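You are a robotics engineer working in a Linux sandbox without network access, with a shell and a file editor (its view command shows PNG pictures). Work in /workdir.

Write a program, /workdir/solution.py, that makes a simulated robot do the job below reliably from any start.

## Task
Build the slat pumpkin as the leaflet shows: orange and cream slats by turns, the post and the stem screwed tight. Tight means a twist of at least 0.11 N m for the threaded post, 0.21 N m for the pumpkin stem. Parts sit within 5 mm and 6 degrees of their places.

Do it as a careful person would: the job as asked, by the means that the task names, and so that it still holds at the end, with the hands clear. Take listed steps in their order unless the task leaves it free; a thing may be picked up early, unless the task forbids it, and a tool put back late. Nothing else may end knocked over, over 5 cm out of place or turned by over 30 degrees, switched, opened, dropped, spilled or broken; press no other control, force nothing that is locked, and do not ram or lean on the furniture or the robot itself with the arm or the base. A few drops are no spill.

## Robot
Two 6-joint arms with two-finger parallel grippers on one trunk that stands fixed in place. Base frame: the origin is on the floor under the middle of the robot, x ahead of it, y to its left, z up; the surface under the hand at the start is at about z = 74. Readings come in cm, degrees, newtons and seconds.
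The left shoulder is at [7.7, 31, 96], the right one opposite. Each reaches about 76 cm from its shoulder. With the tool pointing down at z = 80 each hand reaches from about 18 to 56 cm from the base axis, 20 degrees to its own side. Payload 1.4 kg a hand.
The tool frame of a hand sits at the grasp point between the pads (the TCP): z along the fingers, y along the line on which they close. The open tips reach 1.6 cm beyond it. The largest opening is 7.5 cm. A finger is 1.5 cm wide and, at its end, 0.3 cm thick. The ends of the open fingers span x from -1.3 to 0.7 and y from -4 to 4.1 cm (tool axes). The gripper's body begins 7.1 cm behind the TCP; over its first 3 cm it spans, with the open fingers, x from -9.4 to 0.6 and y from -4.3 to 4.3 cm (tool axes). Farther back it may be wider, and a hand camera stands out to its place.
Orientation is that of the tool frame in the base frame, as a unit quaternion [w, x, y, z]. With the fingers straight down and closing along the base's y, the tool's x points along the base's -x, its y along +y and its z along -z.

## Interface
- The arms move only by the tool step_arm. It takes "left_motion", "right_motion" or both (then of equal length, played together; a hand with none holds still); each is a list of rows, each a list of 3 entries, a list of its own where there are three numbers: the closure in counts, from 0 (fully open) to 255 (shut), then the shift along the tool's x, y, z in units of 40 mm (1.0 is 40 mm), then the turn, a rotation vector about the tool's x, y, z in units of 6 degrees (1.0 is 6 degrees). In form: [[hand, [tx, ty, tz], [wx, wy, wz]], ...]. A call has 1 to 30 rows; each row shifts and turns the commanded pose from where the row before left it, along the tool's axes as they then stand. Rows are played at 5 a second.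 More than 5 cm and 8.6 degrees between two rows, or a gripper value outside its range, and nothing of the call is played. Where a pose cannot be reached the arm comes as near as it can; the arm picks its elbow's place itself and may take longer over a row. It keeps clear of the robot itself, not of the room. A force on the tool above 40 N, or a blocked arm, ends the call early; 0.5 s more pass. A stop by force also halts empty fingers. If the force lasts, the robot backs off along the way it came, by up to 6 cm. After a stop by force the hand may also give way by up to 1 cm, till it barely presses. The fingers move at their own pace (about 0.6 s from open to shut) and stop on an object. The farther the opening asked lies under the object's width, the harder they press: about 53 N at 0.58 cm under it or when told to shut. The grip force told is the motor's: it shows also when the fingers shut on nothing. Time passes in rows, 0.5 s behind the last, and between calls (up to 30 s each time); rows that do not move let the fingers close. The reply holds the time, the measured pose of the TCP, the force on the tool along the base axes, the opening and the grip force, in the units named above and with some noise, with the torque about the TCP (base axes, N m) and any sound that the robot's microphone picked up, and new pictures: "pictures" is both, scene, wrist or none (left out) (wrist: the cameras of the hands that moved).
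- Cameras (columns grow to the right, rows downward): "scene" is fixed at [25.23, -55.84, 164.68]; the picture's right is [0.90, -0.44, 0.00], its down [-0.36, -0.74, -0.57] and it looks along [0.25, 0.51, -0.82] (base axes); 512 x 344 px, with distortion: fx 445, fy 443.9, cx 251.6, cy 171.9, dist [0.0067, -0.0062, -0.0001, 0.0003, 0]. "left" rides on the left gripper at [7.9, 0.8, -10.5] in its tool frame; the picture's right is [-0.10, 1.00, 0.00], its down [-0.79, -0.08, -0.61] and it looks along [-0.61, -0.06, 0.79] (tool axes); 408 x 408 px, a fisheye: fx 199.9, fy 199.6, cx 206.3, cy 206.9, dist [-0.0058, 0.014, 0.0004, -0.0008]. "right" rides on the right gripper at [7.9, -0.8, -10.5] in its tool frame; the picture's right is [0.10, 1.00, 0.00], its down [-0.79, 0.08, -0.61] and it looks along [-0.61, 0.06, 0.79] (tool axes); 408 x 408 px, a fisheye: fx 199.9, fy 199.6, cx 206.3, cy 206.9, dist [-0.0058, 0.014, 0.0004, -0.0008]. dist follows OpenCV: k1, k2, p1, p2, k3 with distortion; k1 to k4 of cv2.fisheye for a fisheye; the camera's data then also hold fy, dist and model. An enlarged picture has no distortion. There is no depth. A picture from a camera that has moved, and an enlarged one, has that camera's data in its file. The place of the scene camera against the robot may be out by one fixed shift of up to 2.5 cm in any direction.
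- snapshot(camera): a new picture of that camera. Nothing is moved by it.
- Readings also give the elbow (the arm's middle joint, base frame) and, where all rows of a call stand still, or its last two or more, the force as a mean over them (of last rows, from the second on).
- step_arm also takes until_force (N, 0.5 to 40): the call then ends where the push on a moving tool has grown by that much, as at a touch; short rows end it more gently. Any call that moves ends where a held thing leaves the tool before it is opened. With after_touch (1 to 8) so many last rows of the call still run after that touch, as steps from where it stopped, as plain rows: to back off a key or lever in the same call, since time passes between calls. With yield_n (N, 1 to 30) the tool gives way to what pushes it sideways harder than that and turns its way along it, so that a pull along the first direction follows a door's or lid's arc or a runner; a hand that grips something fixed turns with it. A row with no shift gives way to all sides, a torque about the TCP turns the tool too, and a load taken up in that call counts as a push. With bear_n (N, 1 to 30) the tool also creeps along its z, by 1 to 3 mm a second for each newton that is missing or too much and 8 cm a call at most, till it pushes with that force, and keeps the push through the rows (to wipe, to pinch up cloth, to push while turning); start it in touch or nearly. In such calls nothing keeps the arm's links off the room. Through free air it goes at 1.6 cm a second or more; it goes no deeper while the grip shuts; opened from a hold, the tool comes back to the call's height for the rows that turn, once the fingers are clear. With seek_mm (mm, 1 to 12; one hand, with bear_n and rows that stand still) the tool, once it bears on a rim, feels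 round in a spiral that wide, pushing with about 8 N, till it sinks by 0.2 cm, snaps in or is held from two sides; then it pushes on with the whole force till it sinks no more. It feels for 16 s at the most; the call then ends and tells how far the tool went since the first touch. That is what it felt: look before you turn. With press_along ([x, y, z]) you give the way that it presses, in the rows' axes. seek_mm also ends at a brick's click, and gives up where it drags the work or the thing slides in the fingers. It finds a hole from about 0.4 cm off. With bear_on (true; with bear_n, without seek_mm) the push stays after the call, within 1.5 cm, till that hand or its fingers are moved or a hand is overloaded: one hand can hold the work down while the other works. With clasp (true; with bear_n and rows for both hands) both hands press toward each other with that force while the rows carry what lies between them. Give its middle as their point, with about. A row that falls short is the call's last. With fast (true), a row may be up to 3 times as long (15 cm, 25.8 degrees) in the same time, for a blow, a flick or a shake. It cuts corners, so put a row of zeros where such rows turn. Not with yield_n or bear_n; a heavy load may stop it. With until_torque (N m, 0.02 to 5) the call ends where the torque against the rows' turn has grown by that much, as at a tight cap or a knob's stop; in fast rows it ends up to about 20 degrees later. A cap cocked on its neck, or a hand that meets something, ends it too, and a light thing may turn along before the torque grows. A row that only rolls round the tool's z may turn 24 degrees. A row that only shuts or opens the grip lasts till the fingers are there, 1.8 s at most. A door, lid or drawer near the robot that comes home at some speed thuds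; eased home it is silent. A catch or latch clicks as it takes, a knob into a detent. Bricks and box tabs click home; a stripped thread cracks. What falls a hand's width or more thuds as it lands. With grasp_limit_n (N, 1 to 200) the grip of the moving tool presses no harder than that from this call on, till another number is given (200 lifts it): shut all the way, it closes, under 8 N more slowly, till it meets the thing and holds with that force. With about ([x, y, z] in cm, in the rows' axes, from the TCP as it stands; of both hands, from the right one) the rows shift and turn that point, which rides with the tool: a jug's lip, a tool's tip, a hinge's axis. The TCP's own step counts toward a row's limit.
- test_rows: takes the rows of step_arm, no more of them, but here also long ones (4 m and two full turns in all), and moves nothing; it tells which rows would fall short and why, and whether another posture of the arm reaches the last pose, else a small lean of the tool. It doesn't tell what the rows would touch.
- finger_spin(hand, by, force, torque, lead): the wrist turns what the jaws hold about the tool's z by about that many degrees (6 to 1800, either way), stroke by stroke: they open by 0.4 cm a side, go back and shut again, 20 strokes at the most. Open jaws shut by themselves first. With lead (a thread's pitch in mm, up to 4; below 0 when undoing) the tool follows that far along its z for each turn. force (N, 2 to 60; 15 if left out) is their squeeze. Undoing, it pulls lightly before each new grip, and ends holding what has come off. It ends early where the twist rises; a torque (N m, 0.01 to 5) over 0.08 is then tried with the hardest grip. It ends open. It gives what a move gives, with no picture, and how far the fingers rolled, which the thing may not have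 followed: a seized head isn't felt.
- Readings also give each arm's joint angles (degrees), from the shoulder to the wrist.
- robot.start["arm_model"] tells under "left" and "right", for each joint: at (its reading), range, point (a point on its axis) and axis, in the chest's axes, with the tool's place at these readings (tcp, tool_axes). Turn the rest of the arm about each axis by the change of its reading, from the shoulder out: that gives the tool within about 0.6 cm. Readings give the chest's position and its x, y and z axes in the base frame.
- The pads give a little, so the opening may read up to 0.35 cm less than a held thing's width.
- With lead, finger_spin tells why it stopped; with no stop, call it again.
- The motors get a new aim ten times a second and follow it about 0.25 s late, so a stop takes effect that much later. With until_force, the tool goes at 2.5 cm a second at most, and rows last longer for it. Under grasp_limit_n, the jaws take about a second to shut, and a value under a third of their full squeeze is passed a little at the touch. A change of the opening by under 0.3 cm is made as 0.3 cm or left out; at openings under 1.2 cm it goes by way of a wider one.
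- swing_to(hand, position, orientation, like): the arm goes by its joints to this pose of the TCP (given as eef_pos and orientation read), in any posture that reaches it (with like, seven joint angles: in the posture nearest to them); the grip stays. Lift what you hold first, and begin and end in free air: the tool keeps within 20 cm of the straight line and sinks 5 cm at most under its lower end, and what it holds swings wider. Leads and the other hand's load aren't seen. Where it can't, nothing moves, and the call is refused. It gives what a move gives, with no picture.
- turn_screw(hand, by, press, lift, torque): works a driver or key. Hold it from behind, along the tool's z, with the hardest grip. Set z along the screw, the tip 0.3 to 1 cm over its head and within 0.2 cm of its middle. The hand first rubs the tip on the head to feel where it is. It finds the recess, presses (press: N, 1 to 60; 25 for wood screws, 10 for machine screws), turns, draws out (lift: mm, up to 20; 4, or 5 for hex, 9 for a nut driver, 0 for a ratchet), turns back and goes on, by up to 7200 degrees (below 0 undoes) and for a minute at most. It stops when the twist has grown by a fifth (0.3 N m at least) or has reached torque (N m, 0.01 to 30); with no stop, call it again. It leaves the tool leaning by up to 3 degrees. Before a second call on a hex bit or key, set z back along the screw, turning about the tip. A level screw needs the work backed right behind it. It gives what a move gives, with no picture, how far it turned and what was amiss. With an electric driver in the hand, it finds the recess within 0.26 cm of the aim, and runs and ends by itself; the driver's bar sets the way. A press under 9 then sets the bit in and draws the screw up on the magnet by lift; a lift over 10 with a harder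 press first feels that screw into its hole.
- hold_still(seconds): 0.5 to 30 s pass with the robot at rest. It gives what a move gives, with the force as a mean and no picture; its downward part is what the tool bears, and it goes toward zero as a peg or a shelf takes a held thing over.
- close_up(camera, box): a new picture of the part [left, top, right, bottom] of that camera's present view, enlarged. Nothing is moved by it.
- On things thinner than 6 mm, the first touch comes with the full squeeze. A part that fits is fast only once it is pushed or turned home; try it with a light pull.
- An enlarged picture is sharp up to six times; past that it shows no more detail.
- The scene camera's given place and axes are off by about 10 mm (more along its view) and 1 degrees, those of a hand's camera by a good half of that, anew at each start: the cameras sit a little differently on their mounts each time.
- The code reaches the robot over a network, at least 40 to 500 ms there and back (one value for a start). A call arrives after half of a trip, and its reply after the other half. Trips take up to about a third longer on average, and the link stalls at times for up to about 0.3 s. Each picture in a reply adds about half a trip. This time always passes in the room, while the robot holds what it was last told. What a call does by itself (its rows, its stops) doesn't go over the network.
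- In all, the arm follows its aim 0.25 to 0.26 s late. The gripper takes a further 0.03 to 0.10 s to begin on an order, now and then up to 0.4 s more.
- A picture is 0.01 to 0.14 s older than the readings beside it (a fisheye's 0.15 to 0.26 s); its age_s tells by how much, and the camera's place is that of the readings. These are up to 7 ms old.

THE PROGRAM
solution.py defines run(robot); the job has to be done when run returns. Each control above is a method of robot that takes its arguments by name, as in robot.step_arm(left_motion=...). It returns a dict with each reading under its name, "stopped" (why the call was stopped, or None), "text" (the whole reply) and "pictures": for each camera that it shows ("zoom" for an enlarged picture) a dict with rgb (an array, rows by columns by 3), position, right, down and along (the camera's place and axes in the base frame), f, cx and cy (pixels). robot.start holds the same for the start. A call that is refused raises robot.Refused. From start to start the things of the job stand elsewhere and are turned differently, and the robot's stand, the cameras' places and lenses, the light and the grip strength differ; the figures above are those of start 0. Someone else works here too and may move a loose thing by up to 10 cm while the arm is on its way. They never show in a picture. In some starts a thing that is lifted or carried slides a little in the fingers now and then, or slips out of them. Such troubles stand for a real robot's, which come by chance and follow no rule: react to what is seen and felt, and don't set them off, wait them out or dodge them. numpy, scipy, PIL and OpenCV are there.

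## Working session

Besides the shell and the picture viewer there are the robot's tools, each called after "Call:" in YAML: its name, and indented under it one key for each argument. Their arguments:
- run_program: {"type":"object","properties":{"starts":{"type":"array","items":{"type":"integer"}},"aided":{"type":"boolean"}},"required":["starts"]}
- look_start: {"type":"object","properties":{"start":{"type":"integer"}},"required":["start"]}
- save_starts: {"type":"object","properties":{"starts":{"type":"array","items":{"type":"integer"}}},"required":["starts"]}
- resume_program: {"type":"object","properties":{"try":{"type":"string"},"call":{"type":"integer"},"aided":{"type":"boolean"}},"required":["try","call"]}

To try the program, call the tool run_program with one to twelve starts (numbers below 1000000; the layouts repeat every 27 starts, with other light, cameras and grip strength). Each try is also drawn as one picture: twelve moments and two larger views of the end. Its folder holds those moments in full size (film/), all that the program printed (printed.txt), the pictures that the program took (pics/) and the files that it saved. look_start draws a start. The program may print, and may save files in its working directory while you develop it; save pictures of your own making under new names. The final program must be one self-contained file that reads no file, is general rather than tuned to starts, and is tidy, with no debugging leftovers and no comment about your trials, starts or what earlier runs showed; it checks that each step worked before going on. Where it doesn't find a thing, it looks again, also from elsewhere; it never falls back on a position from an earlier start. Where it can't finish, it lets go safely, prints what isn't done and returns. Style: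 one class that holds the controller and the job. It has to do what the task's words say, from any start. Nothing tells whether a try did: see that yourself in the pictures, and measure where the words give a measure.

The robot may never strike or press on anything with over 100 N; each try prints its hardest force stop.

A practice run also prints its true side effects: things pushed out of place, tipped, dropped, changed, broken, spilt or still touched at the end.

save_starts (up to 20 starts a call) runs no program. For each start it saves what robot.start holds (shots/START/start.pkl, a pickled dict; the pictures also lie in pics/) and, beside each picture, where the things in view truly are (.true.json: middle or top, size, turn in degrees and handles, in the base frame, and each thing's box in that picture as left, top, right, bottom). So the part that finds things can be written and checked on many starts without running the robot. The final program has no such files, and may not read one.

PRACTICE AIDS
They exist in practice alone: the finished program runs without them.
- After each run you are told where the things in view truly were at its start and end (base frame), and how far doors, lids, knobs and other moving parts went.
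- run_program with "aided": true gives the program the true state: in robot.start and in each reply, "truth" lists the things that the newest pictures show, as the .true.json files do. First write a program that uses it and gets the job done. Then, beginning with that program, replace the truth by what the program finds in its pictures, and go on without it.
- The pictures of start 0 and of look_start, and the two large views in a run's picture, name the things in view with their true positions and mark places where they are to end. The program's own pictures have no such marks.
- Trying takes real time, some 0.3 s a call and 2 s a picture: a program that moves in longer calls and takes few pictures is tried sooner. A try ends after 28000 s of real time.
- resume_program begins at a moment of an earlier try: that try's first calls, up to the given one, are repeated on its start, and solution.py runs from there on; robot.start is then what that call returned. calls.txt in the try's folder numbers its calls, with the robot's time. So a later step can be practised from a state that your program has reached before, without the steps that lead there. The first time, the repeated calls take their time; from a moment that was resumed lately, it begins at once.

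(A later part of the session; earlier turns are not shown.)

```bash
cd /workdir/dev; cat a_head.py b_core.py
```

```text
"""Builds the slat pumpkin: disc, post, five orange slats, five cream slats, leaf cap, stem.

Lengths are in cm and angles in degrees. Poses are 4 x 4 matrices in the base frame.
"""
from itertools import product
from types import SimpleNamespace

import cv2
import numpy as np
from scipy.optimize import least_squares
from scipy.spatial.transform import Rotation

# The arms.
JOINTS = [0, 1, 3, 4, 5, 6]                                 # the real ones among the seven readings
FRICTION = np.array([0.27, 0.8, 0.65, 0.65, 0.66, 0.45])    # how far a moving joint trails its aim
STIFFNESS = np.array([1.4, 1.4, 1.4, 0.175, 0.175, 0.175])  # N m for a degree between aim and motor
SLACK = np.array([0.16, 0.07, 0.02, 0.02, 0.06, 0.05])      # how far a link trails its motor
WRIST_FOLD = 105.0                                          # both wrist bends together; then the hand meets the forearm
FINGER_END = (0.68, 0.16, 1.58)                             # tool x, y beyond the pad, z
FINGER_HULL = [(x, y, z) for z, back, thick in ((1.7, -1.3, 0.4), (-7.0, -5.0, 2.2))
               for x in (back, 0.75) for y in (0.0, thick)]
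CAMERA_PLACE = (7.92, 0.75, -10.46)                         # on the left hand; the right is mirrored
UP = np.array([0.0, 0.0, 1.0])

# The kit.
TABLE, TABLE_END = 74.0, 75.0                               # its height, and the x at which the leaflet stands
DISC_TOP = 76.4
DISC_RADIUS = 7.4
SLOT_INNER, SLOT_OUTER, SLOT_WIDTH = 2.38, 5.02, 0.64
POST_RADIUS, POST_LENGTH, STUD_RADIUS = 0.95, 13.0, 0.4
LOWER_STUD, UPPER_STUD = 1.2, 2.3                           # how far they stand out of the disc and the post
STUD_TIP = POST_LENGTH + UPPER_STUD
RACK_TOP, RACK_PITCH = 76.0, 4.1
SLAT_CORNERS = [                                            # from the disc's axis and top, without the tab
    (1.12, 0.0), (6.32, 0.0), (7.32, 0.55), (8.17, 1.55), (8.82, 3.1), (9.22, 4.9), (9.32, 6.5), (9.17, 8.3),
    (8.72, 9.7), (8.12, 10.8), (7.32, 11.7), (6.42, 12.3), (5.52, 12.55), (4.62, 12.45), (3.72, 12.1),
    (3.02, 11.6), (1.97, 11.6), (1.97, 12.5), (1.75, 12.8), (1.12, 12.8)]
TAB_CORNER = np.array([4.85, 0.0, -1.3])                    # the outer end of the tab's underside
CAP_RADIUS, CAP_HEIGHT, CAP_HOLLOW = 2.7, 2.2, 1.0
CAP_TOP = POST_LENGTH - CAP_HOLLOW + CAP_HEIGHT             # above the disc's top, once it sits
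LEAF_CORNERS = [(2.6, -0.6), (3.35, -1.45), (4.65, -1.6), (6.1, -0.8), (7.1, 0.0),
                (6.1, 0.8), (4.65, 1.6), (3.35, 1.45), (2.6, 0.6)]
STEM_PROFILE = [(1.5, 0.0), (1.5, 1.45), (1.3, 2.6), (1.3, 4.1), (1.42, 4.6), (1.22, 4.8)]

# The way of working.
WORK_SPOT = np.array([29.0, 0.0, DISC_TOP])                 # here both hands reach the work from straight above
SLAT_SPOT = np.array([30.0, 0.0, DISC_TOP])                 # here the wrists clear the chest at the near slots
NEAREST_RIM = 23.3                                          # the least x of the rim at a slot, for the wrist's sake
PECKS = [(0, 0), (0, 0), (0, 0), (0.15, 0), (-0.15, 0), (0, 0), (0, 0.13), (0, -0.13),
         (0.15, 0), (-0.15, 0), (0.28, 0), (-0.28, 0)]      # how far ahead of a stud and beside it to try
SLAT_GRIP, SLAT_PITCH = np.array([5.8, 0.0, 10.2]), 23.0    # where the fingers take a slat, and their lean
HIGH = 99.0                                                 # a height at which a hand may cross the table
CLEAR = 93.0                                                # a height above all that stands on the table


def turn(vector):
    """The rotation matrix of a rotation vector."""
    return cv2.Rodrigues(np.radians(np.asarray(vector, float)))[0]


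def turn_vector(rotation):
    return np.degrees(Rotation.from_matrix(rotation[:3, :3]).as_rotvec())


def frame(place=(0, 0, 0), rotation=None):
    pose = np.eye(4)
    pose[:3, 3] = place
    if rotation is not None:
        pose[:3, :3] = rotation
    return pose


def upright(place, yaw=0.0):
    return frame(place, turn([0, 0, yaw]))


def tool_pose(place, yaw, pitch):
    """Fingers down, leaning forward by pitch, with the camera looking along the heading yaw."""
    return frame(place, turn([0, 0, yaw]) @ turn([0, -pitch, 0]) @ np.diag([-1.0, 1.0, -1.0]))


def inverse(pose):
    return frame(-pose[:3, :3].T @ pose[:3, 3], pose[:3, :3].T)


def carry(pose, points):
    return np.asarray(points, float) @ pose[:3, :3].T + pose[:3, 3]


def shifted(pose, shift):
    return frame(pose[:3, 3] + shift, pose[:3, :3])


def turned(pose, vector, pivot):
    """The pose turned about a point; both are given in the base frame."""
    rotation = turn(vector)
    return frame(pivot + rotation @ (pose[:3, 3] - pivot), rotation @ pose[:3, :3])


def nudged(pose, step):
    """The pose after a small shift and turn along its own axes."""
    return pose @ frame(step[:3], turn(step[3:]))


def gap(pose, goal):
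    """The shift and the turn that lead from one pose to another, along the base axes."""
    return np.r_[goal[:3, 3] - pose[:3, 3], turn_vector(goal[:3, :3] @ pose[:3, :3].T)]


def heading(vector):
    return np.degrees(np.arctan2(vector[1], vector[0]))


def looking(tool):
    """The heading along which the camera of a tool looks."""
    return heading(tool[:3, 2] - tool[:3, 0])


def outward(yaw):
    return np.array([np.cos(np.radians(yaw)), np.sin(np.radians(yaw)), 0.0])


def wrap(angle, period=360.0):
    return (angle + period / 2) % period - period / 2


def length(vector):
    return float(np.linalg.norm(vector))


def circle(middle, radius, count=16):
    return np.asarray(middle, float) + radius * np.array([outward(a) for a in np.arange(count) * 360 / count])


def tool_at(arm, angles, jacobian=False):
    """Forward kinematics; on request also the tool's motion for a degree of each joint."""
    rotation, shift, axes, points = np.eye(3), np.zeros(3), [], []
    for axis, point, change in zip(arm.axes, arm.points, angles - arm.rest):
        axes.append(rotation @ axis)
        points.append(rotation @ point + shift)
        rotation = rotation @ turn(axis * change)
        shift = points[-1] - rotation @ point
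    pose = frame(shift, rotation) @ arm.rest_pose
    if not jacobian:
        return pose
    axes = np.array(axes)
    return pose, np.vstack([np.radians(np.cross(axes, pose[:3, 3] - np.array(points))).T, axes.T])


def angles_for(arm, goal, near):
    """Inverse kinematics; None where the pose is out of the arm's reach."""
    angles = np.array(near, float)
    for _ in range(40):
        pose, jacobian = tool_at(arm, angles, True)
        miss = gap(pose, goal)
        if np.abs(miss).max() < 1e-3:
            return angles
        step = np.linalg.solve(jacobian.T @ jacobian + 1e-4 * np.eye(6), jacobian.T @ miss)
        angles += step * min(1.0, 20 / np.abs(step).max())
        angles[2] = max(angles[2], 14.0)
    return None


def droop(arm, angles):
    """How far the hand's weight bends the two wrist joints past their motors."""
    pose, jacobian = tool_at(arm, angles, True)
    lever = pose[:3, :3] @ [-3.9, 0.0, -12.0]
    sinking = -(np.degrees(jacobian[2]) + np.cross(jacobian[3:].T, lever)[:, 2])
    torque = 0.12 * sinking
    return np.array([0, 0, 0, 0.43, 0, 0]) * torque + np.array([0, 0, 0, 0.25, 0.16, 0]) * np.tanh(torque / 0.1)


def make_view(picture, pose=None):
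    """A picture with its lens and the pose of its camera."""
    if pose is None:
        axes = np.array([picture['right'], picture['down'], picture['along']], float).T
        pose = frame(picture['position'], Rotation.from_matrix(axes).as_matrix())
    rgb = np.asarray(picture['rgb'], np.float32)
    return SimpleNamespace(
        rgb=rgb, hidden=np.zeros(rgb.shape[:2], np.uint8), pose=pose, model=picture.get('model'),
        focal=np.array([picture['f'], picture.get('fy', picture['f'])], float),
        centre=np.array([picture['cx'], picture['cy']], float),
        bend=np.array(picture.get('dist', [0, 0, 0, 0]), float))


def project(view, points):
    local = (np.asarray(points, float) - view.pose[:3, 3]) @ view.pose[:3, :3]
    k = view.bend
    if view.model == 'fisheye':
        aside = np.hypot(local[..., :1], local[..., 1:2]) + 1e-9
        angle = np.arctan2(aside, local[..., 2:])
        a = angle ** 2
        flat = local[..., :2] / aside * angle * (1 + a * (k[0] + a * (k[1] + a * (k[2] + a * k[3]))))
    else:
        flat = local[..., :2] / np.maximum(local[..., 2:], 1e-3)
        a = np.minimum((flat ** 2).sum(-1, keepdims=True), 2.0)
        flat = flat * (1 + a * (k[0] + a * k[1]))
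    return flat * view.focal + view.centre


def in_picture(view, pixels, margin=2):
    height, width = view.rgb.shape[:2]
    inside = ((pixels >= margin) & (pixels <= [width - 1 - margin, height - 1 - margin])).all(-1)
    if view.model == 'fisheye':
        inside &= np.linalg.norm(pixels - view.centre, axis=-1) < 1.08 * view.focal[0]
    return inside


def sample(image, pixels):
    flat = pixels.reshape(-1, 2).astype(np.float32)
    padded = np.vstack([flat, np.zeros((-len(flat) % 1024, 2), np.float32)]).reshape(-1, 1024, 2)
    values = cv2.remap(image, padded[..., 0], padded[..., 1], cv2.INTER_LINEAR, borderMode=cv2.BORDER_REPLICATE)
    return values.reshape((-1,) + image.shape[2:])[:len(flat)].reshape(pixels.shape[:-1] + image.shape[2:])


def level_grid(middle, half, step):
    """A square of points on a level plane, x along the rows and y along the columns."""
    marks = np.arange(-round(half / step), round(half / step) + 1) * step
    x, y = np.meshgrid(marks, marks, indexing='ij')
    return np.asarray(middle, float) + np.stack([x, y, 0 * x], -1)


def slot_pattern(yaw, step, scale):
    grid = level_grid([0, 0, 0], 6.0, step) / scale
    radius = np.hypot(grid[..., 0], grid[..., 1])
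    off = np.radians(wrap(np.degrees(np.arctan2(grid[..., 1], grid[..., 0])) - yaw, 36))
    along, across = radius * np.cos(off), np.abs(radius * np.sin(off))
    slots = (along > SLOT_INNER) & (along < SLOT_OUTER) & (across < SLOT_WIDTH / 2 + 0.03)
    slots = cv2.GaussianBlur(slots.astype(np.float32), (0, 0), 0.12 / step)
    face = (radius > 1.2) & (radius < 5.9)
    return ((slots - slots[face].mean()) * face).astype(np.float32)


def find_slots(view, middle, half, step=0.12):
    """Searches a level square for the disc's ten dark slots. Gives a score and the disc's pose."""
    grid = level_grid(middle, half + 6.0, step)
    pixels = project(view, grid)
    grey = sample(view.rgb.mean(-1), pixels)
    kernel = cv2.getStructuringElement(cv2.MORPH_ELLIPSE, (int(1.4 / step) | 1,) * 2)
    dark = np.clip(1 - (grey + 3) / (cv2.morphologyEx(grey, cv2.MORPH_CLOSE, kernel) + 3), 0, 0.6)
    dark = (dark * in_picture(view, pixels)).astype(np.float32)
    best, eye = (-1.0, None), view.pose[:3, 3]
    for scale in (0.93, 1.0, 1.07):
        for yaw in np.arange(0.0, 36.0, 3.0):
            pattern = slot_pattern(yaw, step, scale)
            match = cv2.matchTemplate(dark, pattern, cv2.TM_CCORR) / np.maximum(pattern, 0).sum()
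            row, column = np.unravel_index(match.argmax(), match.shape)
            if match[row, column] > best[0]:
                place = grid[row + len(pattern) // 2, column + len(pattern) // 2]
                best = float(match[row, column]), upright(eye + (place - eye) / scale, yaw)
    return best


def solid(rings, spacing=0.45):
    """The edges of a solid, given as level rings of corners that run counter-clockwise, from the bottom up.

    There is a row for each point on the edges, with its place, the way along the edge and the
    normals of the two faces that meet there.
    """
    rings = np.array(rings, float)
    sides, rises = np.roll(rings, -1, 1) - rings, rings[1:] - rings[:-1]
    walls = np.cross(sides[:-1], rises)
    walls /= np.linalg.norm(walls, axis=2, keepdims=True)
    faces = np.concatenate([0 * rings[:1] - UP, walls, 0 * rings[:1] + UP])
    rows = []

    def edge(start, span, first, second):
        count = max(1, round(length(span) / spacing))
        rows.extend([start + span * (k + 0.5) / count, span / length(span), first, second] for k in range(count))

    for level, corner in np.ndindex(rings.shape[:2]):
        edge(rings[level, corner], sides[level, corner], faces[level, corner], faces[level + 1, corner])
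        if level < len(walls):
            edge(rings[level, corner], rises[level, corner], walls[level, corner], walls[level, corner - 1])
    return np.array(rows)


def prism(corners, low, high, spacing=0.45):
    return solid([[(x, y, z) for x, y in corners] for z in (low, high)], spacing)


def rod(profile, sides=24, spacing=0.45):
    """The edges of a turned part, from its radius at each height."""
    return solid([circle([0, 0, z], radius, sides) for radius, z in profile], spacing)


def moved_edges(pose, edges):
    edges = edges @ pose[:3, :3].T
    edges[:, 0] += pose[:3, 3]
    return edges


def cut(edges, low=-np.inf, high=np.inf, front=np.inf):
    """The edges between two heights that lie behind the x given as front."""
    x, _, z = edges[:, 0].T
    return edges[(z > low) & (z < high) & (x < front)]


def creases(edges):
    """These edges, made to count whenever they are in view and not only when they lie on the outline."""
    edges = edges.copy()
    edges[:, 2], edges[:, 3] = UP, -UP
    return edges


def slat_edges(spacing):
    return moved_edges(frame(rotation=turn([90, 0, 0])), prism(SLAT_CORNERS, -0.3, 0.3, spacing))


def in_slots(edges, slots):
    """Copies of these edges, turned about the disc's axis to each of these slots."""
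    return np.vstack([edges[:0]] + [moved_edges(upright([0, 0, 0], 36 * slot), edges) for slot in slots])


def slot_edges(slots):
    """The rims of these slots of the disc, in the form that prism gives."""
    rims = [([along, side * SLOT_WIDTH / 2, 0], side * np.array([0, 1, 0]))
            for along in np.linspace(SLOT_INNER + 0.25, SLOT_OUTER - 0.25, 7) for side in (1, -1)]
    rims += [([along, across, 0], side * np.array([1, 0, 0]))
             for across in (-0.13, 0.0, 0.13) for along, side in ((SLOT_INNER, -1), (SLOT_OUTER, 1))]
    return in_slots(np.array([[point, np.cross(way, UP), UP + 0.01 * way, -UP] for point, way in rims]), slots)


def on_outline(edges, eye):
    """Which points of the edges lie on the thing's outline, seen from eye (in the thing's frame)."""
    rays = eye[..., None, :] - edges[:, 0]
    return (rays * edges[:, 2]).sum(-1) * (rays * edges[:, 3]).sum(-1) < 0


def tints(view):
    """Brightness, red against blue and green against both, on a scale that the light does not change."""
    red, green, blue = np.moveaxis(np.log(view.rgb + 14), -1, 0)
    return np.dstack([(red + green + blue) / 3, 1.2 * (red - blue), 2.0 * green - red - blue])


def cover(view, points):
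    """Notes that the picture shows nothing but some other thing within the hull of these points."""
    local = (points - view.pose[:3, 3]) @ view.pose[:3, 2]
    pixels = project(view, points[local > 0.5])
    if len(pixels) > 2:
        hull = cv2.convexHull(np.round(np.clip(pixels, -5000, 5000)).astype(np.int32))
< truncated lines 342-657 >
...elf, arm, pose, margin=1.5):
        """The motor angles that truly bring the tool to this pose, or None."""
        swing = heading(pose[:3, 3] - arm.points[0])
        roll = wrap(heading(pose[:3, :3] @ [-1, 0, 1]) - swing)
        links = angles_for(arm, shifted(pose, -arm.foot), [-arm.side * swing, 25, 85, 55, 90, arm.side * roll])
        if links is None:
            return None
        motors = links - droop(arm, links) - arm.offsets
        room = min((np.minimum(motors, links) - arm.limits[0]).min(), (arm.limits[1] - np.maximum(motors, links)).min(),
                   WRIST_FOLD - links[3] - abs(links[4] - 90), motors[2] / 12)
        return motors if room > margin else None

    def within_reach(self, arm, pose, pivot=None, margin=2.0):
        """The pose itself or, leaning away from the shoulder about the pivot, the nearest one in reach."""
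        pivot = pose[:3, 3] if pivot is None else pivot
        axis = np.cross(outward(heading(pose[:3, 3] - arm.points[0])), UP)
        for lean in range(0, 61, 2):
            leaning = turned(pose, axis * lean, pivot)
            if self.motors_for(arm, leaning, margin) is not None:
                return leaning
        raise RuntimeError(f'the {arm.name} arm does not reach {np.round(pose[:3, 3], 1)}')

    def drawn_in(self, arm, pose):
        """The pose itself or the nearest one in reach on the way to the shoulder."""
        for distance in range(25):
            nearer = shifted(pose, -distance * outward(self.facing(arm, pose[:3, 3])))
            if self.motors_for(arm, nearer, 3.2) is not None:
                return nearer
        return self.within_reach(arm, pose)

    def least_pitch(self, arm, pose_at, pitches):
        """The first of these pitches for which the arm reaches with ease; for a steep one, barely."""
        for pitch in pitches:
            if self.motors_for(arm, pose_at(pitch), 3.5 if pitch < 42 else 2.2) is not None:
                return pitch
        return None

    def play(self, arm, aims, rest=0, **options):
        """Sends the arm's aim through these motor angles, a row for each."""
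        poses = [tool_at(arm, aim) for aim in [arm.aim] + list(aims)]
        rows = []
        for here, there in zip(poses, poses[1:]):
            step = inverse(here) @ there
            rows.append([arm.closure, (step[:3, 3] / 4).tolist(), (turn_vector(step) / 6).tolist()])
        rows += [[arm.closure, [0, 0, 0], [0, 0, 0]]] * rest
        for first in range(0, len(rows), 30):
            before = arm.motors
            reply = self.call('step_arm', **{arm.name + '_motion': rows[first:first + 30]}, **options)
            if cut_short(reply):
                self.call('hold_still', seconds=1.5)
                moved = np.abs(arm.motors - before) > 0.15
                arm.way = np.where(moved, np.sign(arm.motors - before), arm.way)
                arm.aim = arm.motors.copy()
                return reply
        if len(aims):
            arm.aim = np.array(aims[-1])
        return reply

    def follow(self, arm, goals, pace=2.5, rest=1, lead=0.0, **options):
        """Takes the motors through these angles, aiming ahead of each by its friction and by lead."""
        aims, here, last_aim = [], arm.motors, arm.aim
        for goal in goals:
            change = gap(tool_at(arm, here), tool_at(arm, goal))
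            count = int(np.ceil(max(length(change[:3]) / pace, length(change[3:]) / 6.0,
                                    np.abs(goal - here).max() / 7.0, 1e-3)))
            moving = np.abs(goal - here) > 0.04
            arm.way = np.where(moving, np.sign(goal - here), arm.way)
            for k in range(1, count + 1):
                aim = here + (goal - here) * k / count + arm.way * FRICTION + lead
                change = gap(tool_at(arm, last_aim), tool_at(arm, aim))
                parts = int(np.ceil(max(length(change[:3]) / 4.5, length(change[3:]) / 8.0, 1e-3)))
                aims += [last_aim + (aim - last_aim) * n / parts for n in range(1, parts + 1)]
                last_aim = aim
            here = goal
        return self.play(arm, aims, rest, **options)

    def need_motors(self, arm, pose):
        motors = self.motors_for(arm, pose)
        if motors is None:
            raise RuntimeError(f'the {arm.name} arm does not reach {np.round(pose[:3, 3], 1)}')
        return motors

    def swing(self, arm, *poses, **options):
        """Goes through these poses by the joints."""
        return self.follow(arm, [self.need_motors(arm, pose) for pose in poses], **options)

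    def glide(self, arm, *poses, pace=1.5, start=None, **options):
        """Goes through these poses on straight lines, leaning where the arm's reach asks for it."""
        here, path = self.hand(arm) if start is None else start, []
        for pose in poses:
            change = gap(here, pose)
            count = int(np.ceil(max(length(change[:3]) / pace, length(change[3:]) / 5.5, 1e-3)))
            for k in range(1, count + 1):
                part = change * k / count
                path.append(self.within_reach(arm, frame(here[:3, 3] + part[:3], turn(part[3:]) @ here[:3, :3])))
            here = pose
        return self.swing(arm, *path, pace=1.2 * pace, **options)

    def land(self, arm, high, low, pace=0.3):
        """Goes by way of one pose to another, making up for what the tool was off at the first."""
        self.glide(arm, high, pace=1.0)
        self.reckon_aim(arm, 1.0)
        self.glide(arm, low, pace=pace)

    def settle(self, arm, pose):
        """Where friction has left the tool too high over this pose, lowers it further."""
        for _ in range(2):
            if self.hand(arm)[2, 3] > pose[2, 3] + 0.25:
                self.reckon_aim(arm, 1.0)
                self.glide(arm, pose, pace=0.3)

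    @staticmethod
    def reckon_aim(arm, share):
        """After a move through free air, corrects the aim on record by how far the motors trail it."""
        arm.aim = arm.aim + share * (arm.motors + arm.way * FRICTION - arm.aim)

    def peck(self, arm, pose, rise, sink):
        """Lifts the tool over this pose and lowers it straight down past it."""
        top = shifted(pose, rise * UP)
        self.glide(arm, top, pace=0.7, rest=0)
        self.glide(arm, shifted(pose, -sink * UP), start=top, pace=0.3)

    def lift(self, arm, height, pace=1.2):
        self.glide(arm, shifted(self.hand(arm), height * UP), pace=pace, rest=0)

    def travel(self, arm, pose):
        """Goes to this pose over all that stands on the table; the other hand gets out of the way first."""
        if self.busy not in (None, arm):
            self.park(self.busy)
        self.busy = arm
        here, pose = self.hand(arm), self.drawn_in(arm, pose)
        high = HIGH if arm.load is None else max(HIGH, CLEAR + self.hang(arm, here))
        start, end = (self.drawn_in(arm, shifted(low, max(0, high - low[2, 3]) * UP)) for low in (here, pose))
        if here[2, 3] < high - 1.5:
            self.glide(arm, start, pace=2.5, rest=0)
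        if pose[2, 3] < high - 1.5:
            self.swing(arm, end, pace=3.5, rest=0)
            self.glide(arm, pose, start=end, pace=2.5, rest=2)
        else:
            self.swing(arm, pose, pace=3.5, rest=2)
        self.reckon_aim(arm, 0.5)

    @staticmethod
    def hang(arm, tool):
        """How far the hand's load hangs below the TCP in this pose."""
        return tool[2, 3] - carry(tool @ arm.held, arm.load[:, 0])[:, 2].min()

    def park(self, arm):
        self.travel(arm, self.park_pose(arm))
        self.busy = None

    def push_lead(self, arm, point, force):
        """How far the aim has to lead the motors for this point of the tool to push with this force."""
        pose, jacobian = tool_at(arm, arm.motors, True)
        motion = np.degrees(jacobian[:3]).T + np.cross(jacobian[3:].T, pose[:3, :3] @ point)
        return motion @ force / 100 / STIFFNESS

    def ease(self, arm, aim, rows=3, **options):
        """Brings the aim evenly to these motor angles."""
        return self.play(arm, [arm.aim + (aim - arm.aim) * (k + 1) / rows for k in range(rows)], rest=1, **options)

    def set_fingers(self, arm, width):
        """Opens to this width, or shuts (0). Gives the width reached."""
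        arm.closure = closure_for(width)
        self.play(arm, [], rest=1)
        self.play(arm, [], rest=2)
        return self.width(arm)

    def holds(self, arm):
        return self.width(arm) > 0.25

    def release(self, arm, opening):
        """Stops pushing, then opens the fingers."""
        self.ease(arm, arm.motors, 2)
        self.set_fingers(arm, opening)
        arm.load = arm.held = None

    def carried(self, arm):
        """The pose of what the hand holds."""
        return self.hand(arm) @ arm.held

    @staticmethod
    def holding(arm, place, yaw):
        """The tool's pose, looking along yaw, in which the held part stands upright at this place."""
        tool = inverse(arm.held)
        return upright(place, yaw - looking(tool)) @ tool

    # ---- The cameras and their calibration ----

    def camera(self, arm):
        return self.hand(arm) @ arm.mount

    def close_up(self, arm, points, border=10):
        """An enlarged picture, from this hand, of the part that shows these points."""
        arm.lens.pose = self.camera(arm)
        pixels = project(arm.lens, points)
        size = np.array(arm.lens.rgb.shape[1::-1])
        low = np.clip(pixels.min(0) - border, 0, size - 40)
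        high = np.clip(pixels.max(0) + border, low + 40, size)
        reply = self.call('close_up', camera=arm.name, box=[int(v) for v in (*low, *high)])
        view = make_view(reply['pictures']['zoom'], self.camera(arm))
        hand, half = self.hand(arm), self.width(arm) / 2
        for side in (1, -1):
            cover(view, carry(hand, [[x, side * (half + y), z] for x, y, z in FINGER_HULL]))
        cover(view, carry(hand, [[x, y, -6.5] for x in (-9, 1) for y in (-5, 5)]))
        return view

    def sight_fingers(self, arm):
        """Notes where the open fingers' ends show in the hand's camera."""
        view = make_view(self.call('close_up', camera=arm.name, box=[136, 160, 276, 300])['pictures']['zoom'])
        ends = finger_ends(view)
        if ends is None:
            return False
        flat = (ends - view.centre) / view.focal
        sight = self.width(arm), flat
        if np.abs(self.finger_misses(arm.drawn_mount, *sight)).max() > 1.8:
            return False
        arm.finger_sights.append(sight)
        return True

    @staticmethod
    def finger_misses(mount, width, flat):
        x, beyond, z = FINGER_END
        local = carry(inverse(mount), [[x, side * (width / 2 + beyond), z] for side in (-1, 1)])
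        return ((local[:, :2] / local[:, 2:] - flat) * local[:, 2:]).ravel()

    def sight_disc(self, arm, doubt=2.5):
        """Measures the disc's pose by its slots, as this hand's camera sees it. None if it is not there."""
        middle = self.disc[:3, 3]
        view = self.close_up(arm, circle(middle, 5.5 + doubt), 4)
        score, pose = find_slots(view, middle, doubt + 1.0)
        if score < 0.2:
            return None
        pose, share, doubts = fit_outline(view, slot_edges(range(10)), pose, [3, 3, 3, 8, 8, 8],
                                          (0.45, 0.3, 0.2, 0.12, 0.12), dark=True)
        if share < 0.45:
            return None
        if length(pose[:2, 3] - middle[:2]) > 2.8:
            self.disc_moved(upright([*pose[:2, 3], DISC_TOP], heading(pose[:3, 0])))
        self.sightings.append(SimpleNamespace(
            arm=arm, angles=self.bent(arm), seen=inverse(view.pose) @ pose, stay=len(self.disc_stays) - 1,
            noise=np.hypot(0.4 * doubts, [0.05, 0.05, 0.08, 0.13, 0.13, 0.08])))
        return pose

    def disc_moved(self, pose):
        """Begins a new stay of the disc, at about this pose."""
        self.disc = pose
        self.disc_stays.append(np.r_[pose[:2, 3], heading(pose[:3, 0])])

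    @staticmethod
    def apply_errors(arm, errors):
        """The tool's reading is nearly true straight ahead; the arm's foot makes up for the offsets there."""
        arm.errors, arm.offsets, arm.mount = errors, errors[:6], nudged(arm.drawn_mount, errors[6:12])
        arm.foot = errors[12:] + tool_at(arm, arm.ahead)[:3, 3] - tool_at(arm, arm.ahead + arm.offsets)[:3, 3]

    @staticmethod
    def sighted_pose(sighting):
        arm = sighting.arm
        return shifted(tool_at(arm, sighting.angles + arm.offsets), arm.foot) @ arm.mount @ sighting.seen

    def calibrate(self):
        """Fits joint offsets, camera mounts and the disc's places to all that has been sighted."""
        arms = (self.left, self.right)
        usual = np.tile([0.6, 0.8, 1.0, 3.0, 1.5, 2.5, 0.5, 0.5, 0.9, 0.7, 0.7, 0.7, 0.3, 0.3, 0.2], 2)
        stays = np.array(self.disc_stays).reshape(-1, 3)
        for index, sighting in {s.stay: s for s in self.sightings}.items():
            stays[index, 2] += wrap(heading(self.sighted_pose(sighting)[:3, 0]) - stays[index, 2], 36)

        def misses(values):
            parts = [values[:30] / usual, (values[30:] - stays.ravel()) / 30]
            for arm, errors in zip(arms, values[:30].reshape(2, 15)):
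                self.apply_errors(arm, errors)
                parts += [self.finger_misses(arm.mount, *sight) / 0.015 for sight in arm.finger_sights]
            for sighting in self.sightings:
                x, y, yaw = values[30 + 3 * sighting.stay:][:3]
                seen = self.sighted_pose(sighting)
                parts.append(np.r_[seen[:3, 3] - [x, y, DISC_TOP], np.degrees(seen[:2, 2]),
                                   wrap(heading(seen[:3, 0]) - yaw, 36)] / sighting.noise)
            return np.concatenate(parts)

        values = np.r_[self.left.errors, self.right.errors, stays.ravel()]
        weights = np.ones(len(misses(values)))
        for _ in range(3):
            values = least_squares(lambda v: misses(v) * weights, values, method='lm', max_nfev=4 * len(values)).x
            weights = (1 + (misses(values) / 3) ** 2) ** -0.5
        self.disc_stays = list(values[30:].reshape(-1, 3))
        if self.disc_stays:
            x, y, yaw = self.disc_stays[-1]
            self.disc = upright([x, y, DISC_TOP], yaw)
        return misses(values)

    # ---- Places for the hands ----

    def park_pose(self, arm):
        return tool_pose([26, 38 * arm.side, 99], 0, 15)

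    def viewing_pose(self, arm, place, yaw, pitch, height, dip=22.0):
        """A pose at this height from which the camera sees the place clear of the fingers."""
        pose = tool_pose([0, 0, height], yaw, pitch)
        eye = carry(pose, CAMERA_PLACE)
        slope = np.tan(np.radians(pitch + 37.6 - dip))
        spot = eye + (eye[2] - place[2]) * slope * outward(yaw)
        return shifted(pose, (place - spot) * [1, 1, 0])

    def facing(self, arm, place):
        return heading(place - arm.points[0])
```

```bash
cd /workdir/dev; sed -n 338,589p a_head.py; sed -n 1,70p b_core.py
```

```text
    local = (points - view.pose[:3, 3]) @ view.pose[:3, 2]
    pixels = project(view, points[local > 0.5])
    if len(pixels) > 2:
        hull = cv2.convexHull(np.round(np.clip(pixels, -5000, 5000)).astype(np.int32))
        cv2.fillConvexPoly(view.hidden, hull, 1)
        cv2.polylines(view.hidden, [hull], True, 1, 5)


def in_sight(view, pixels, margin=3):
    columns, rows = np.moveaxis(np.clip(np.round(pixels), 0, np.array(view.hidden.shape[::-1]) - 1).astype(int), -1, 0)
    return in_picture(view, pixels, margin) & (view.hidden[rows, columns] == 0)


def outline_scores(view, edges, poses, blur, even=False, contrasts=(0.2,)):
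    """For each pose, how well the thing's outline lies on edges of the picture (0 to 1).

    With even, the ends of a thing that stands upright in the picture count as much as its long sides.
    An edge counts in full once it is clearly stronger than each of the contrasts.
    """
    poses = np.asarray(poses)
    scale = view.focal[0] / np.median(np.linalg.norm(poses[:, :3, 3] - view.pose[:3, 3], axis=1))
    sigma = max(0.8, blur * scale)
    smooth = cv2.GaussianBlur(tints(view), (0, 0), sigma) * sigma * 2.5
    slopes = [np.gradient(smooth, axis=axis) for axis in (1, 0)]
    scores = []
    for part in np.array_split(poses, 1 + len(poses) * len(edges) // 400000):
        eyes = np.einsum('mi,mij->mj', view.pose[:3, 3] - part[:, :3, 3], part[:, :3, :3])
        which, edge = np.nonzero(on_outline(edges, eyes))
        points, tangents = np.einsum('nij,nkj->kni', part[which, :3, :3], edges[edge, :2])
        points += part[which, :3, 3]
        pixels = project(view, points)
        along = (project(view, points + 0.01 * tangents) - pixels) * 100 / scale
        size = np.linalg.norm(along, axis=1) + 1e-9
        x, y = (along / size[:, None]).T[:, :, None]
        right, down = (sample(slope, pixels) for slope in slopes)
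        step = np.linalg.norm(y * right - x * down, axis=1) - 1.5 * np.linalg.norm(x * right + y * down, axis=1)
        step, seen, shares = np.tanh(np.maximum(step, 0)[:, None] / contrasts).mean(1), in_sight(view, pixels), []
        for weight in (size * x[:, 0] ** 4, size * y[:, 0] ** 4) if even else (size,):
            hits, total, whole = (np.bincount(which, weight * value, len(part)) for value in (seen * step, seen, 1))
            shares.append(hits / np.maximum(total, 0.35 * whole + 1e-9))
        scores.append(np.mean(shares, 0))
    return np.concatenate(scores)


def poses_about(pose, x=0.0, y=0.0, yaw=0.0, step=0.2, yaw_step=3.0):
    """Poses up to so far from this one along its own x and y and about its own z."""
    def marks(reach, step):
        return np.arange(-round(reach / step), round(reach / step) + 1) * step
    poses = np.array([pose @ upright([0, 0, 0], angle) for angle in marks(yaw, yaw_step)])
    shifts = np.array([[a, b, 0] for a in marks(x, step) for b in marks(y, step)]) @ pose[:3, :3].T
    poses = np.repeat(poses[None], len(shifts), 0)
    poses[:, :, :3, 3] += shifts[:, None]
    return poses.reshape(-1, 4, 4)


def trace_edges(view, image, points, normals, tangents, reach):
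    """Finds the nearest step in the image beside each point of an outline.

    A grey image has to grow brighter along the normal; in a colour image any step counts.
    Gives the pixels found, the outline's normals in the picture and the steps' heights.
    """
    pixels = project(view, points)
    along = project(view, points + 0.01 * tangents) - pixels
    along /= np.linalg.norm(along, axis=1, keepdims=True) + 1e-12
    across = np.c_[-along[:, 1], along[:, 0]]
    across *= np.where(((project(view, points + 0.01 * normals) - pixels) * across).sum(1) < 0, -1, 1)[:, None]
    marks = np.arange(-reach - 1, reach + 1.01, 0.5)
    spots = (pixels[:, None, None] + marks[None, :, None, None] * across[:, None, None]
             + np.array([-1.0, 0.0, 1.0])[None, None, :, None] * along[:, None, None])
    profile = sample(image, spots).mean(2)
    steps = profile[:, 2:] - profile[:, :-2]
    if steps.ndim == 3:
        steps = np.linalg.norm(steps, axis=2)
    marks = marks[1:-1]
    peak = np.clip((steps * np.exp(-0.5 * (marks / (1.2 * reach)) ** 2)).argmax(1), 1, len(marks) - 2)
    before, height, after = (steps[np.arange(len(peak)), peak + k] for k in (-1, 0, 1))
    offset = marks[peak] + 0.5 * np.clip(0.5 * (before - after) / np.minimum(before - 2 * height + after, -1e-6), -1, 1)
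    return pixels + offset[:, None] * across, across, np.maximum(height, 0)


def fit_outline(view, edges, guess, spread, reaches=(0.3, 0.2, 0.12, 0.12), pivot=(0, 0, 0), dark=False):
    """Fits a thing's pose to the edges in a picture.

    spread tells how far the pose may be from the guess, as a shift along and a turn about the
    thing's own axes at the pivot; dark, that the thing is darker than what lies around it. Gives
    the pose, the share of its outline that lies on an edge and the doubt left in each of the six ways.
    """
    spread, back = np.asarray(spread, float), frame(-np.asarray(pivot, float))
    guess, edges = guess @ frame(pivot), moved_edges(back, edges)
    image = cv2.GaussianBlur(view.rgb.mean(-1) if dark else view.rgb, (0, 0), 0.7)
    change, share, information = np.zeros(6), 0.0, np.zeros((6, 6))
    for reach in reaches:
        pose = nudged(guess, change)
        outline = edges[on_outline(edges, carry(inverse(pose), view.pose[:3, 3]))]
        outline = outline[in_sight(view, project(view, carry(pose, outline[:, 0])), 5)]
        if len(outline) < 8:
            return pose @ back, 0.0, spread
        points, placed = outline[:, 0], carry(pose, outline[:, 0])
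        reach = max(2, round(reach * view.focal[0] / np.median(np.linalg.norm(placed - view.pose[:3, 3], axis=1))))
        normals, tangents = (outline[:, 2] + outline[:, 3]) @ pose[:3, :3].T, outline[:, 1] @ pose[:3, :3].T
        found, across, height = trace_edges(view, image, placed, normals, tangents, reach)
        trust = np.clip(height / (np.percentile(height, 60 if dark else 40) + 1e-6), 0, 1) ** 2

        def misses(step):
            return ((project(view, carry(nudged(guess, step), points)) - found) * across).sum(1)

        for _ in range(4):
            miss = misses(change)
            jacobian = np.array([(misses(change + 1e-3 * e) - miss) / 1e-3 for e in np.eye(6)]).T
            weight = trust / (1 + (miss / max(0.5, reach / 4)) ** 2)
            information = jacobian.T @ (jacobian * weight[:, None]) + np.diag(spread ** -2)
            change = change - np.linalg.solve(information, jacobian.T @ (weight * miss) + change / spread ** 2)
        share = float(((np.abs(misses(change)) < max(1.0, reach / 4)) & (trust > 0.05)).mean())
    return nudged(guess, change) @ back, share, np.sqrt(np.diag(np.linalg.inv(information)))


def finger_ends(view):
    """The pixels of the two open fingers' ends in an enlarged picture, or None."""
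    grey = cv2.GaussianBlur(view.rgb.mean(-1), (0, 0), 0.8)[:200]
    grey = cv2.resize(grey, None, fx=4, fy=4, interpolation=cv2.INTER_CUBIC)
    ends = []
    for start in (0, grey.shape[1] // 2):
        half = grey[:, start:start + grey.shape[1] // 2]
        finger, ground = np.percentile(half[-80:], 5), np.median(half[:half.shape[0] // 2])
        if ground < 1.25 * finger:
            return None
        _, labels, stats, _ = cv2.connectedComponentsWithStats((half < (finger + ground) / 2).astype(np.uint8))
        rows, columns = np.nonzero(labels == 1 + stats[1:, cv2.CC_STAT_AREA].argmax())
        end = rows < rows.min() + 12
        if rows.min() == 0 or np.ptp(columns[end]) > 80:
            return None
        ends.append([(start + columns[end].mean() + 0.5) / 4 - 0.5, (rows.min() + 0.5) / 4 - 0.5])
    return np.array(ends)


SLAT_EDGES = slat_edges(0.6)
HORN_CORNERS = [(1.12, -0.3), (1.75, -0.3), (1.75, 0.3), (1.12, 0.3)]
HELD_SLAT_EDGES = np.vstack([                               # its foot, its horn's top and its shoulder
    cut(prism(HORN_CORNERS, 0, 12.8, 0.03), high=0.6, front=1.3),
    creases(cut(prism(HORN_CORNERS, 0, 12.8, 0.04), low=12.79)),
    [edge for edge in cut(slat_edges(0.04), low=12.0) if edge[0, 0] > 3 and abs(edge[1, 1]) > 0.9]])
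DISC_EDGES = rod([(DISC_RADIUS, TABLE - DISC_TOP), (DISC_RADIUS, -0.2)], 48, 1.0)
POST_EDGES = np.vstack([rod([(POST_RADIUS, 0), (POST_RADIUS, POST_LENGTH)]),
                        rod([(STUD_RADIUS, POST_LENGTH), (STUD_RADIUS, POST_LENGTH + UPPER_STUD)])])
POST_RIM_EDGES = creases(cut(POST_EDGES, POST_LENGTH - 0.01, POST_LENGTH + 0.01, front=-0.45))
STEM_EDGES = moved_edges(upright([0, 0, 0], 22.5), rod(STEM_PROFILE, 8, 0.3))
CAP_EDGES = np.vstack([rod([(CAP_RADIUS, 0), (CAP_RADIUS, CAP_HEIGHT - 0.1), (CAP_RADIUS - 0.1, CAP_HEIGHT)], 40)] + [
    prism(np.array(LEAF_CORNERS) * side, CAP_HEIGHT - 0.42, CAP_HEIGHT - 0.1) for side in (1, -1)])
STUD_EDGES = np.vstack([rod([(POST_RADIUS, POST_LENGTH - 0.1), (POST_RADIUS, POST_LENGTH)]),
                        rod([(STUD_RADIUS, POST_LENGTH), (STUD_RADIUS, STUD_TIP - 0.1), (0.3, STUD_TIP)], 16, 0.15)])
SHOULDER_EDGES = cut(SLAT_EDGES, 11.0)
CAP_SEAT = frame([0, 0, POST_LENGTH - CAP_HOLLOW])

# How a part is tracked in the hand: the edges that show there and the contrasts that they may have;
# the turns about its own axis that a grip may give it; what speaks against a slide ahead, one upward
# and a turn in the fingers, and against their opposites; how far a fit may move it from there.
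SLAT = SimpleNamespace(
    in_hand=HELD_SLAT_EDGES, contrasts=(0.04, 0.5), twists=(0,),
    slide_costs=[(0.25, 0.1, 0.012), (-0.2, -0.04, -0.007)], spread=(0.15, 0.15, 0.2, 0.6, 1, 0.2))
ROUND = dict(
    contrasts=(0.2,), slide_costs=[(0.15, 0.06, 0.012), (-0.15, -0.06, -0.012)], spread=(0.3, 0.3, 0.3, 1, 1, 4))

# Further, for the round parts: their edges and those that show before they are picked up; their
# tints against the table's, and points that show them (the first three at any turn); the turns in
# which they look different; the height at which they stand; the height of the grip, the fingers'
# opening for it and their width in it; how deep their bore begins; the height of their stud's tip
# over the disc; the height and width at which to lift the work once they are on.
POST = SimpleNamespace(
    name='post', in_hand=np.vstack([POST_EDGES, POST_RIM_EDGES]), twists=(0,), **ROUND,
    edges=POST_EDGES, shown=np.vstack([cut(POST_EDGES, 3.2), POST_RIM_EDGES]),
    tint=(-0.1, 0.66, 0.13), probes=[(0, 0, 5), (0, 0, 8), (0, 0, 11)], turns=[0],
    level=TABLE + 0.6, grip=12.7, opening=4.5, width=1.8, mouth=0.0, stud=LOWER_STUD,
    handle=(POST_LENGTH + 0.4, 0.75))
CAP = SimpleNamespace(
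    name='cap', in_hand=CAP_EDGES, twists=(0, -5, 5, -10, 10), **ROUND, edges=CAP_EDGES, shown=CAP_EDGES,
    tint=(-0.4, 0.14, 0.68), turns=range(0, 180, 6),
    probes=[*circle([0, 0, CAP_HEIGHT], 1.7, 3), *[(x, 0, CAP_HEIGHT - 0.1) for x in (-5.5, -4.7, -4, 4, 4.7, 5.5)]],
    level=TABLE, grip=2.2, opening=7.5, width=5.25, mouth=CAP_HOLLOW, stud=STUD_TIP, handle=(CAP_TOP + 0.15, 0.75))
STEM = SimpleNamespace(
    name='stem', in_hand=STEM_EDGES, twists=(0, -11.25, 11.25, 22.5), **ROUND, edges=STEM_EDGES, shown=STEM_EDGES,
    tint=(-0.72, 0.29, -0.04), probes=[(0, 0, 1), (0, 0, 2.5), (0, 0, 4)], turns=[0, 15, 30],
    level=TABLE, grip=3.9, opening=5.0, width=2.5, mouth=0.0, stud=STUD_TIP, handle=(CAP_TOP + 2.5, 2.6))


def locate(view, part, middle, half, least):
    """Searches a square of the table for a standing part, by its tint and then by its outline.

    Gives its pose, or None where the outline scores less than least.
    """
    def likeness(points):
        pixels = project(view, points)
        match = np.exp(-0.5 * (((sample(image, pixels) - table - part.tint) / [0.5, 0.22, 0.22]) ** 2).sum(-1))
        return (match * in_sight(view, pixels)).mean(1)

    places = level_grid([middle[0], middle[1], part.level], half, min(0.3, half / 10)).reshape(-1, 3)
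    image = cv2.GaussianBlur(tints(view), (0, 0), 1.0)
    around = project(view, level_grid([middle[0], middle[1], TABLE], half + 8, 0.5).reshape(-1, 3))
    around = sample(image, around[in_sight(view, around)])
    if len(around) < 30:
        return None
    table = np.median(around[around[:, 1] <= np.median(around[:, 1])], axis=0)
    alike = likeness(places[:, None] + part.probes[:3]) * (places[:, 0] < TABLE_END)
    likely = np.argsort(-alike)[:12000 // len(part.turns)]
    poses = np.array([upright(place, yaw) for place in places[likely[alike[likely] > 0.2]] for yaw in part.turns])
    if not len(poses):
        return None
    weights = likeness(np.array([carry(pose, part.probes) for pose in poses])) ** 0.4
    best = np.argsort(-weights * outline_scores(view, part.shown, poses, 0.13, even=True))[:8]
    poses, shares, _ = zip(*[fit_outline(view, part.shown, pose, [0.5, 0.5, 0.2, 0.4, 0.4, 6]) for pose in poses[best]])
    scores = outline_scores(view, part.shown, poses, 0.1, even=True)
    index = (scores * weights[best]).argmax()
    return poses[index] if shares[index] > 0.45 and scores[index] > least else None


def track_held(views, hand, part, held):
    """Measures how a part that hangs upright has slid and turned between the pads, from an earlier pose held.

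    The views show it against different grounds. Gives its pose in the tool's frame.
    """
    def scores(poses, blur):
        return np.mean([outline_scores(view, part.in_hand, poses, blur, True, part.contrasts) for view in views], 0)

    tcp, across = hand[:3, 3], hand[:3, 1]
    ahead = np.cross(across, UP) / length(across[:2])
    upward = np.cross(ahead, across)
    slides = np.array(np.meshgrid(np.arange(-0.6, 0.61, 0.15), np.arange(-2.2, 0.71, 0.1), np.arange(-18.0, 11)))
    slides = slides.reshape(3, -1).T
    leaning = {lean: turned(hand @ held, lean * across, tcp) for lean in set(slides[:, 2])}
    poses = np.array([shifted(leaning[lean], x * ahead + z * upward) for x, z, lean in slides])
    costs = (slides[:, None] * part.slide_costs).max(1).sum(1)
    fits = []
    for index, twist, view in product(np.argsort(costs - scores(poses, 0.08))[:4], part.twists, views):
        pose, share, _ = fit_outline(view, part.in_hand, poses[index] @ upright([0, 0, 0], twist), part.spread,
                                     (0.25, 0.15, 0.1, 0.08), pivot=carry(inverse(poses[index]), tcp))
        fits.append((pose, share, costs[index]))
    poses, shares, costs = zip(*fits)
    best = (scores(poses, 0.05) - costs).argmax()
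    return inverse(hand) @ poses[best] if shares[best] > 0.4 else held


def slat_redness(view, pose):
    """Tells orange from cream, by the narrow faces along the slat's top."""
    pixels = project(view, carry(pose, [[x, 0, z] for x, z in SLAT_CORNERS[10:]]))
    return float(np.median(sample(tints(view), pixels)[:, 1]))


def cut_short(reply):
    return bool(reply['stopped']) or 'out of reach' in reply['text']


def closure_for(width):
    return int(round(np.clip(255 * (1 - width / 7.5), 0, 255)))


class PumpkinBuilder:
    """The controller of both arms, and the job."""

    def __init__(self, robot):
        self.robot = robot
        self.reading = robot.start
        self.left, self.right = self.make_arm('left', 1), self.make_arm('right', -1)
        self.disc = None        # the disc's pose, at the middle of its top
        self.disc_stays = []    # x, y and yaw of each place where the disc has been seen at rest
        self.sightings = []
        self.busy = None        # the arm that is not parked
        self.top = None         # the last part that has been set on the disc's axis
        self.racked = []        # the slats as they were found in the racks
        self.filled = set()     # the slots that have a slat
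        self.next_slot = None   # the slot that is being filled, and the heading that it should have

    # ---- The arms ----

    def make_arm(self, name, side):
        start = self.robot.start
        model, chest = start['arm_model'][name], np.array(start['chest position'], float)
        axes = np.array(model['axis'], float)[JOINTS]
        rest_pose = frame(chest + model['tcp'], Rotation.from_matrix(np.array(model['tool_axes']).T).as_matrix())
        lens = make_view(start['pictures'][name])
        mount = frame(np.array(CAMERA_PLACE) * [1, side, 1], rest_pose[:3, :3].T @ lens.pose[:3, :3])
        arm = SimpleNamespace(
            name=name, side=side, rest=np.array(model['at'], float)[JOINTS], rest_pose=rest_pose,
            axes=axes / np.linalg.norm(axes, axis=1, keepdims=True), points=chest + np.array(model['point'])[JOINTS],
            limits=np.array(model['range'], float)[JOINTS].T, lens=lens, drawn_mount=mount, mount=mount,
            offsets=np.zeros(6), foot=np.zeros(3), errors=np.zeros(15), finger_sights=[], way=np.zeros(6), closure=0,
            load=None, held=None)   # the edges of what the hand holds, and its pose in the tool's frame
        arm.motors = arm.rest.copy()
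        arm.aim = arm.rest.copy()
        arm.ahead = angles_for(arm, tool_pose([37, 30 * side, 88], 0, 0), [0, 25, 85, 55, 90, 0])
        return arm

    def call(self, control, **arguments):
        reply = getattr(self.robot, control)(**arguments)
        if 'left_eef_pos' in reply:
            self.reading = reply
            for arm in (self.left, self.right):
                arm.motors = self.read_motors(arm)
        return reply

    def read_motors(self, arm):
        """The motor angles, refined by the finer reading of the tool's pose."""
        angles = np.array(self.reading[arm.name + '_joint angles'], float)[JOINTS]
        w, x, y, z = self.reading[arm.name + '_orientation']
        read = frame(self.reading[arm.name + '_eef_pos'], Rotation.from_quat([x, y, z, w]).as_matrix())
        pose, jacobian = tool_at(arm, angles, True)
        weights = np.array([1, 1, 1, 0.2, 0.2, 0.2]) / 0.015
        system = np.vstack([jacobian * weights[:, None], np.eye(6) / 0.04])
        return angles + np.linalg.lstsq(system, np.r_[gap(pose, read) * weights, np.zeros(6)], rcond=None)[0]

    def width(self, arm):
        return self.reading[arm.name + '_width']

    def bent(self, arm):
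        """The links' angles but for the joints' constant offsets."""
        return arm.motors + droop(arm, arm.motors) - SLACK * arm.way

    def hand(self, arm):
        """Where the tool truly is."""
        return shifted(tool_at(arm, self.bent(arm) + arm.offsets), arm.foot)

    def motors_for(self, arm, pose, margin=1.5):
        """The motor angles that truly bring the tool to this pose, or None."""
        swing = heading(pose[:3, 3] - arm.points[0])
```

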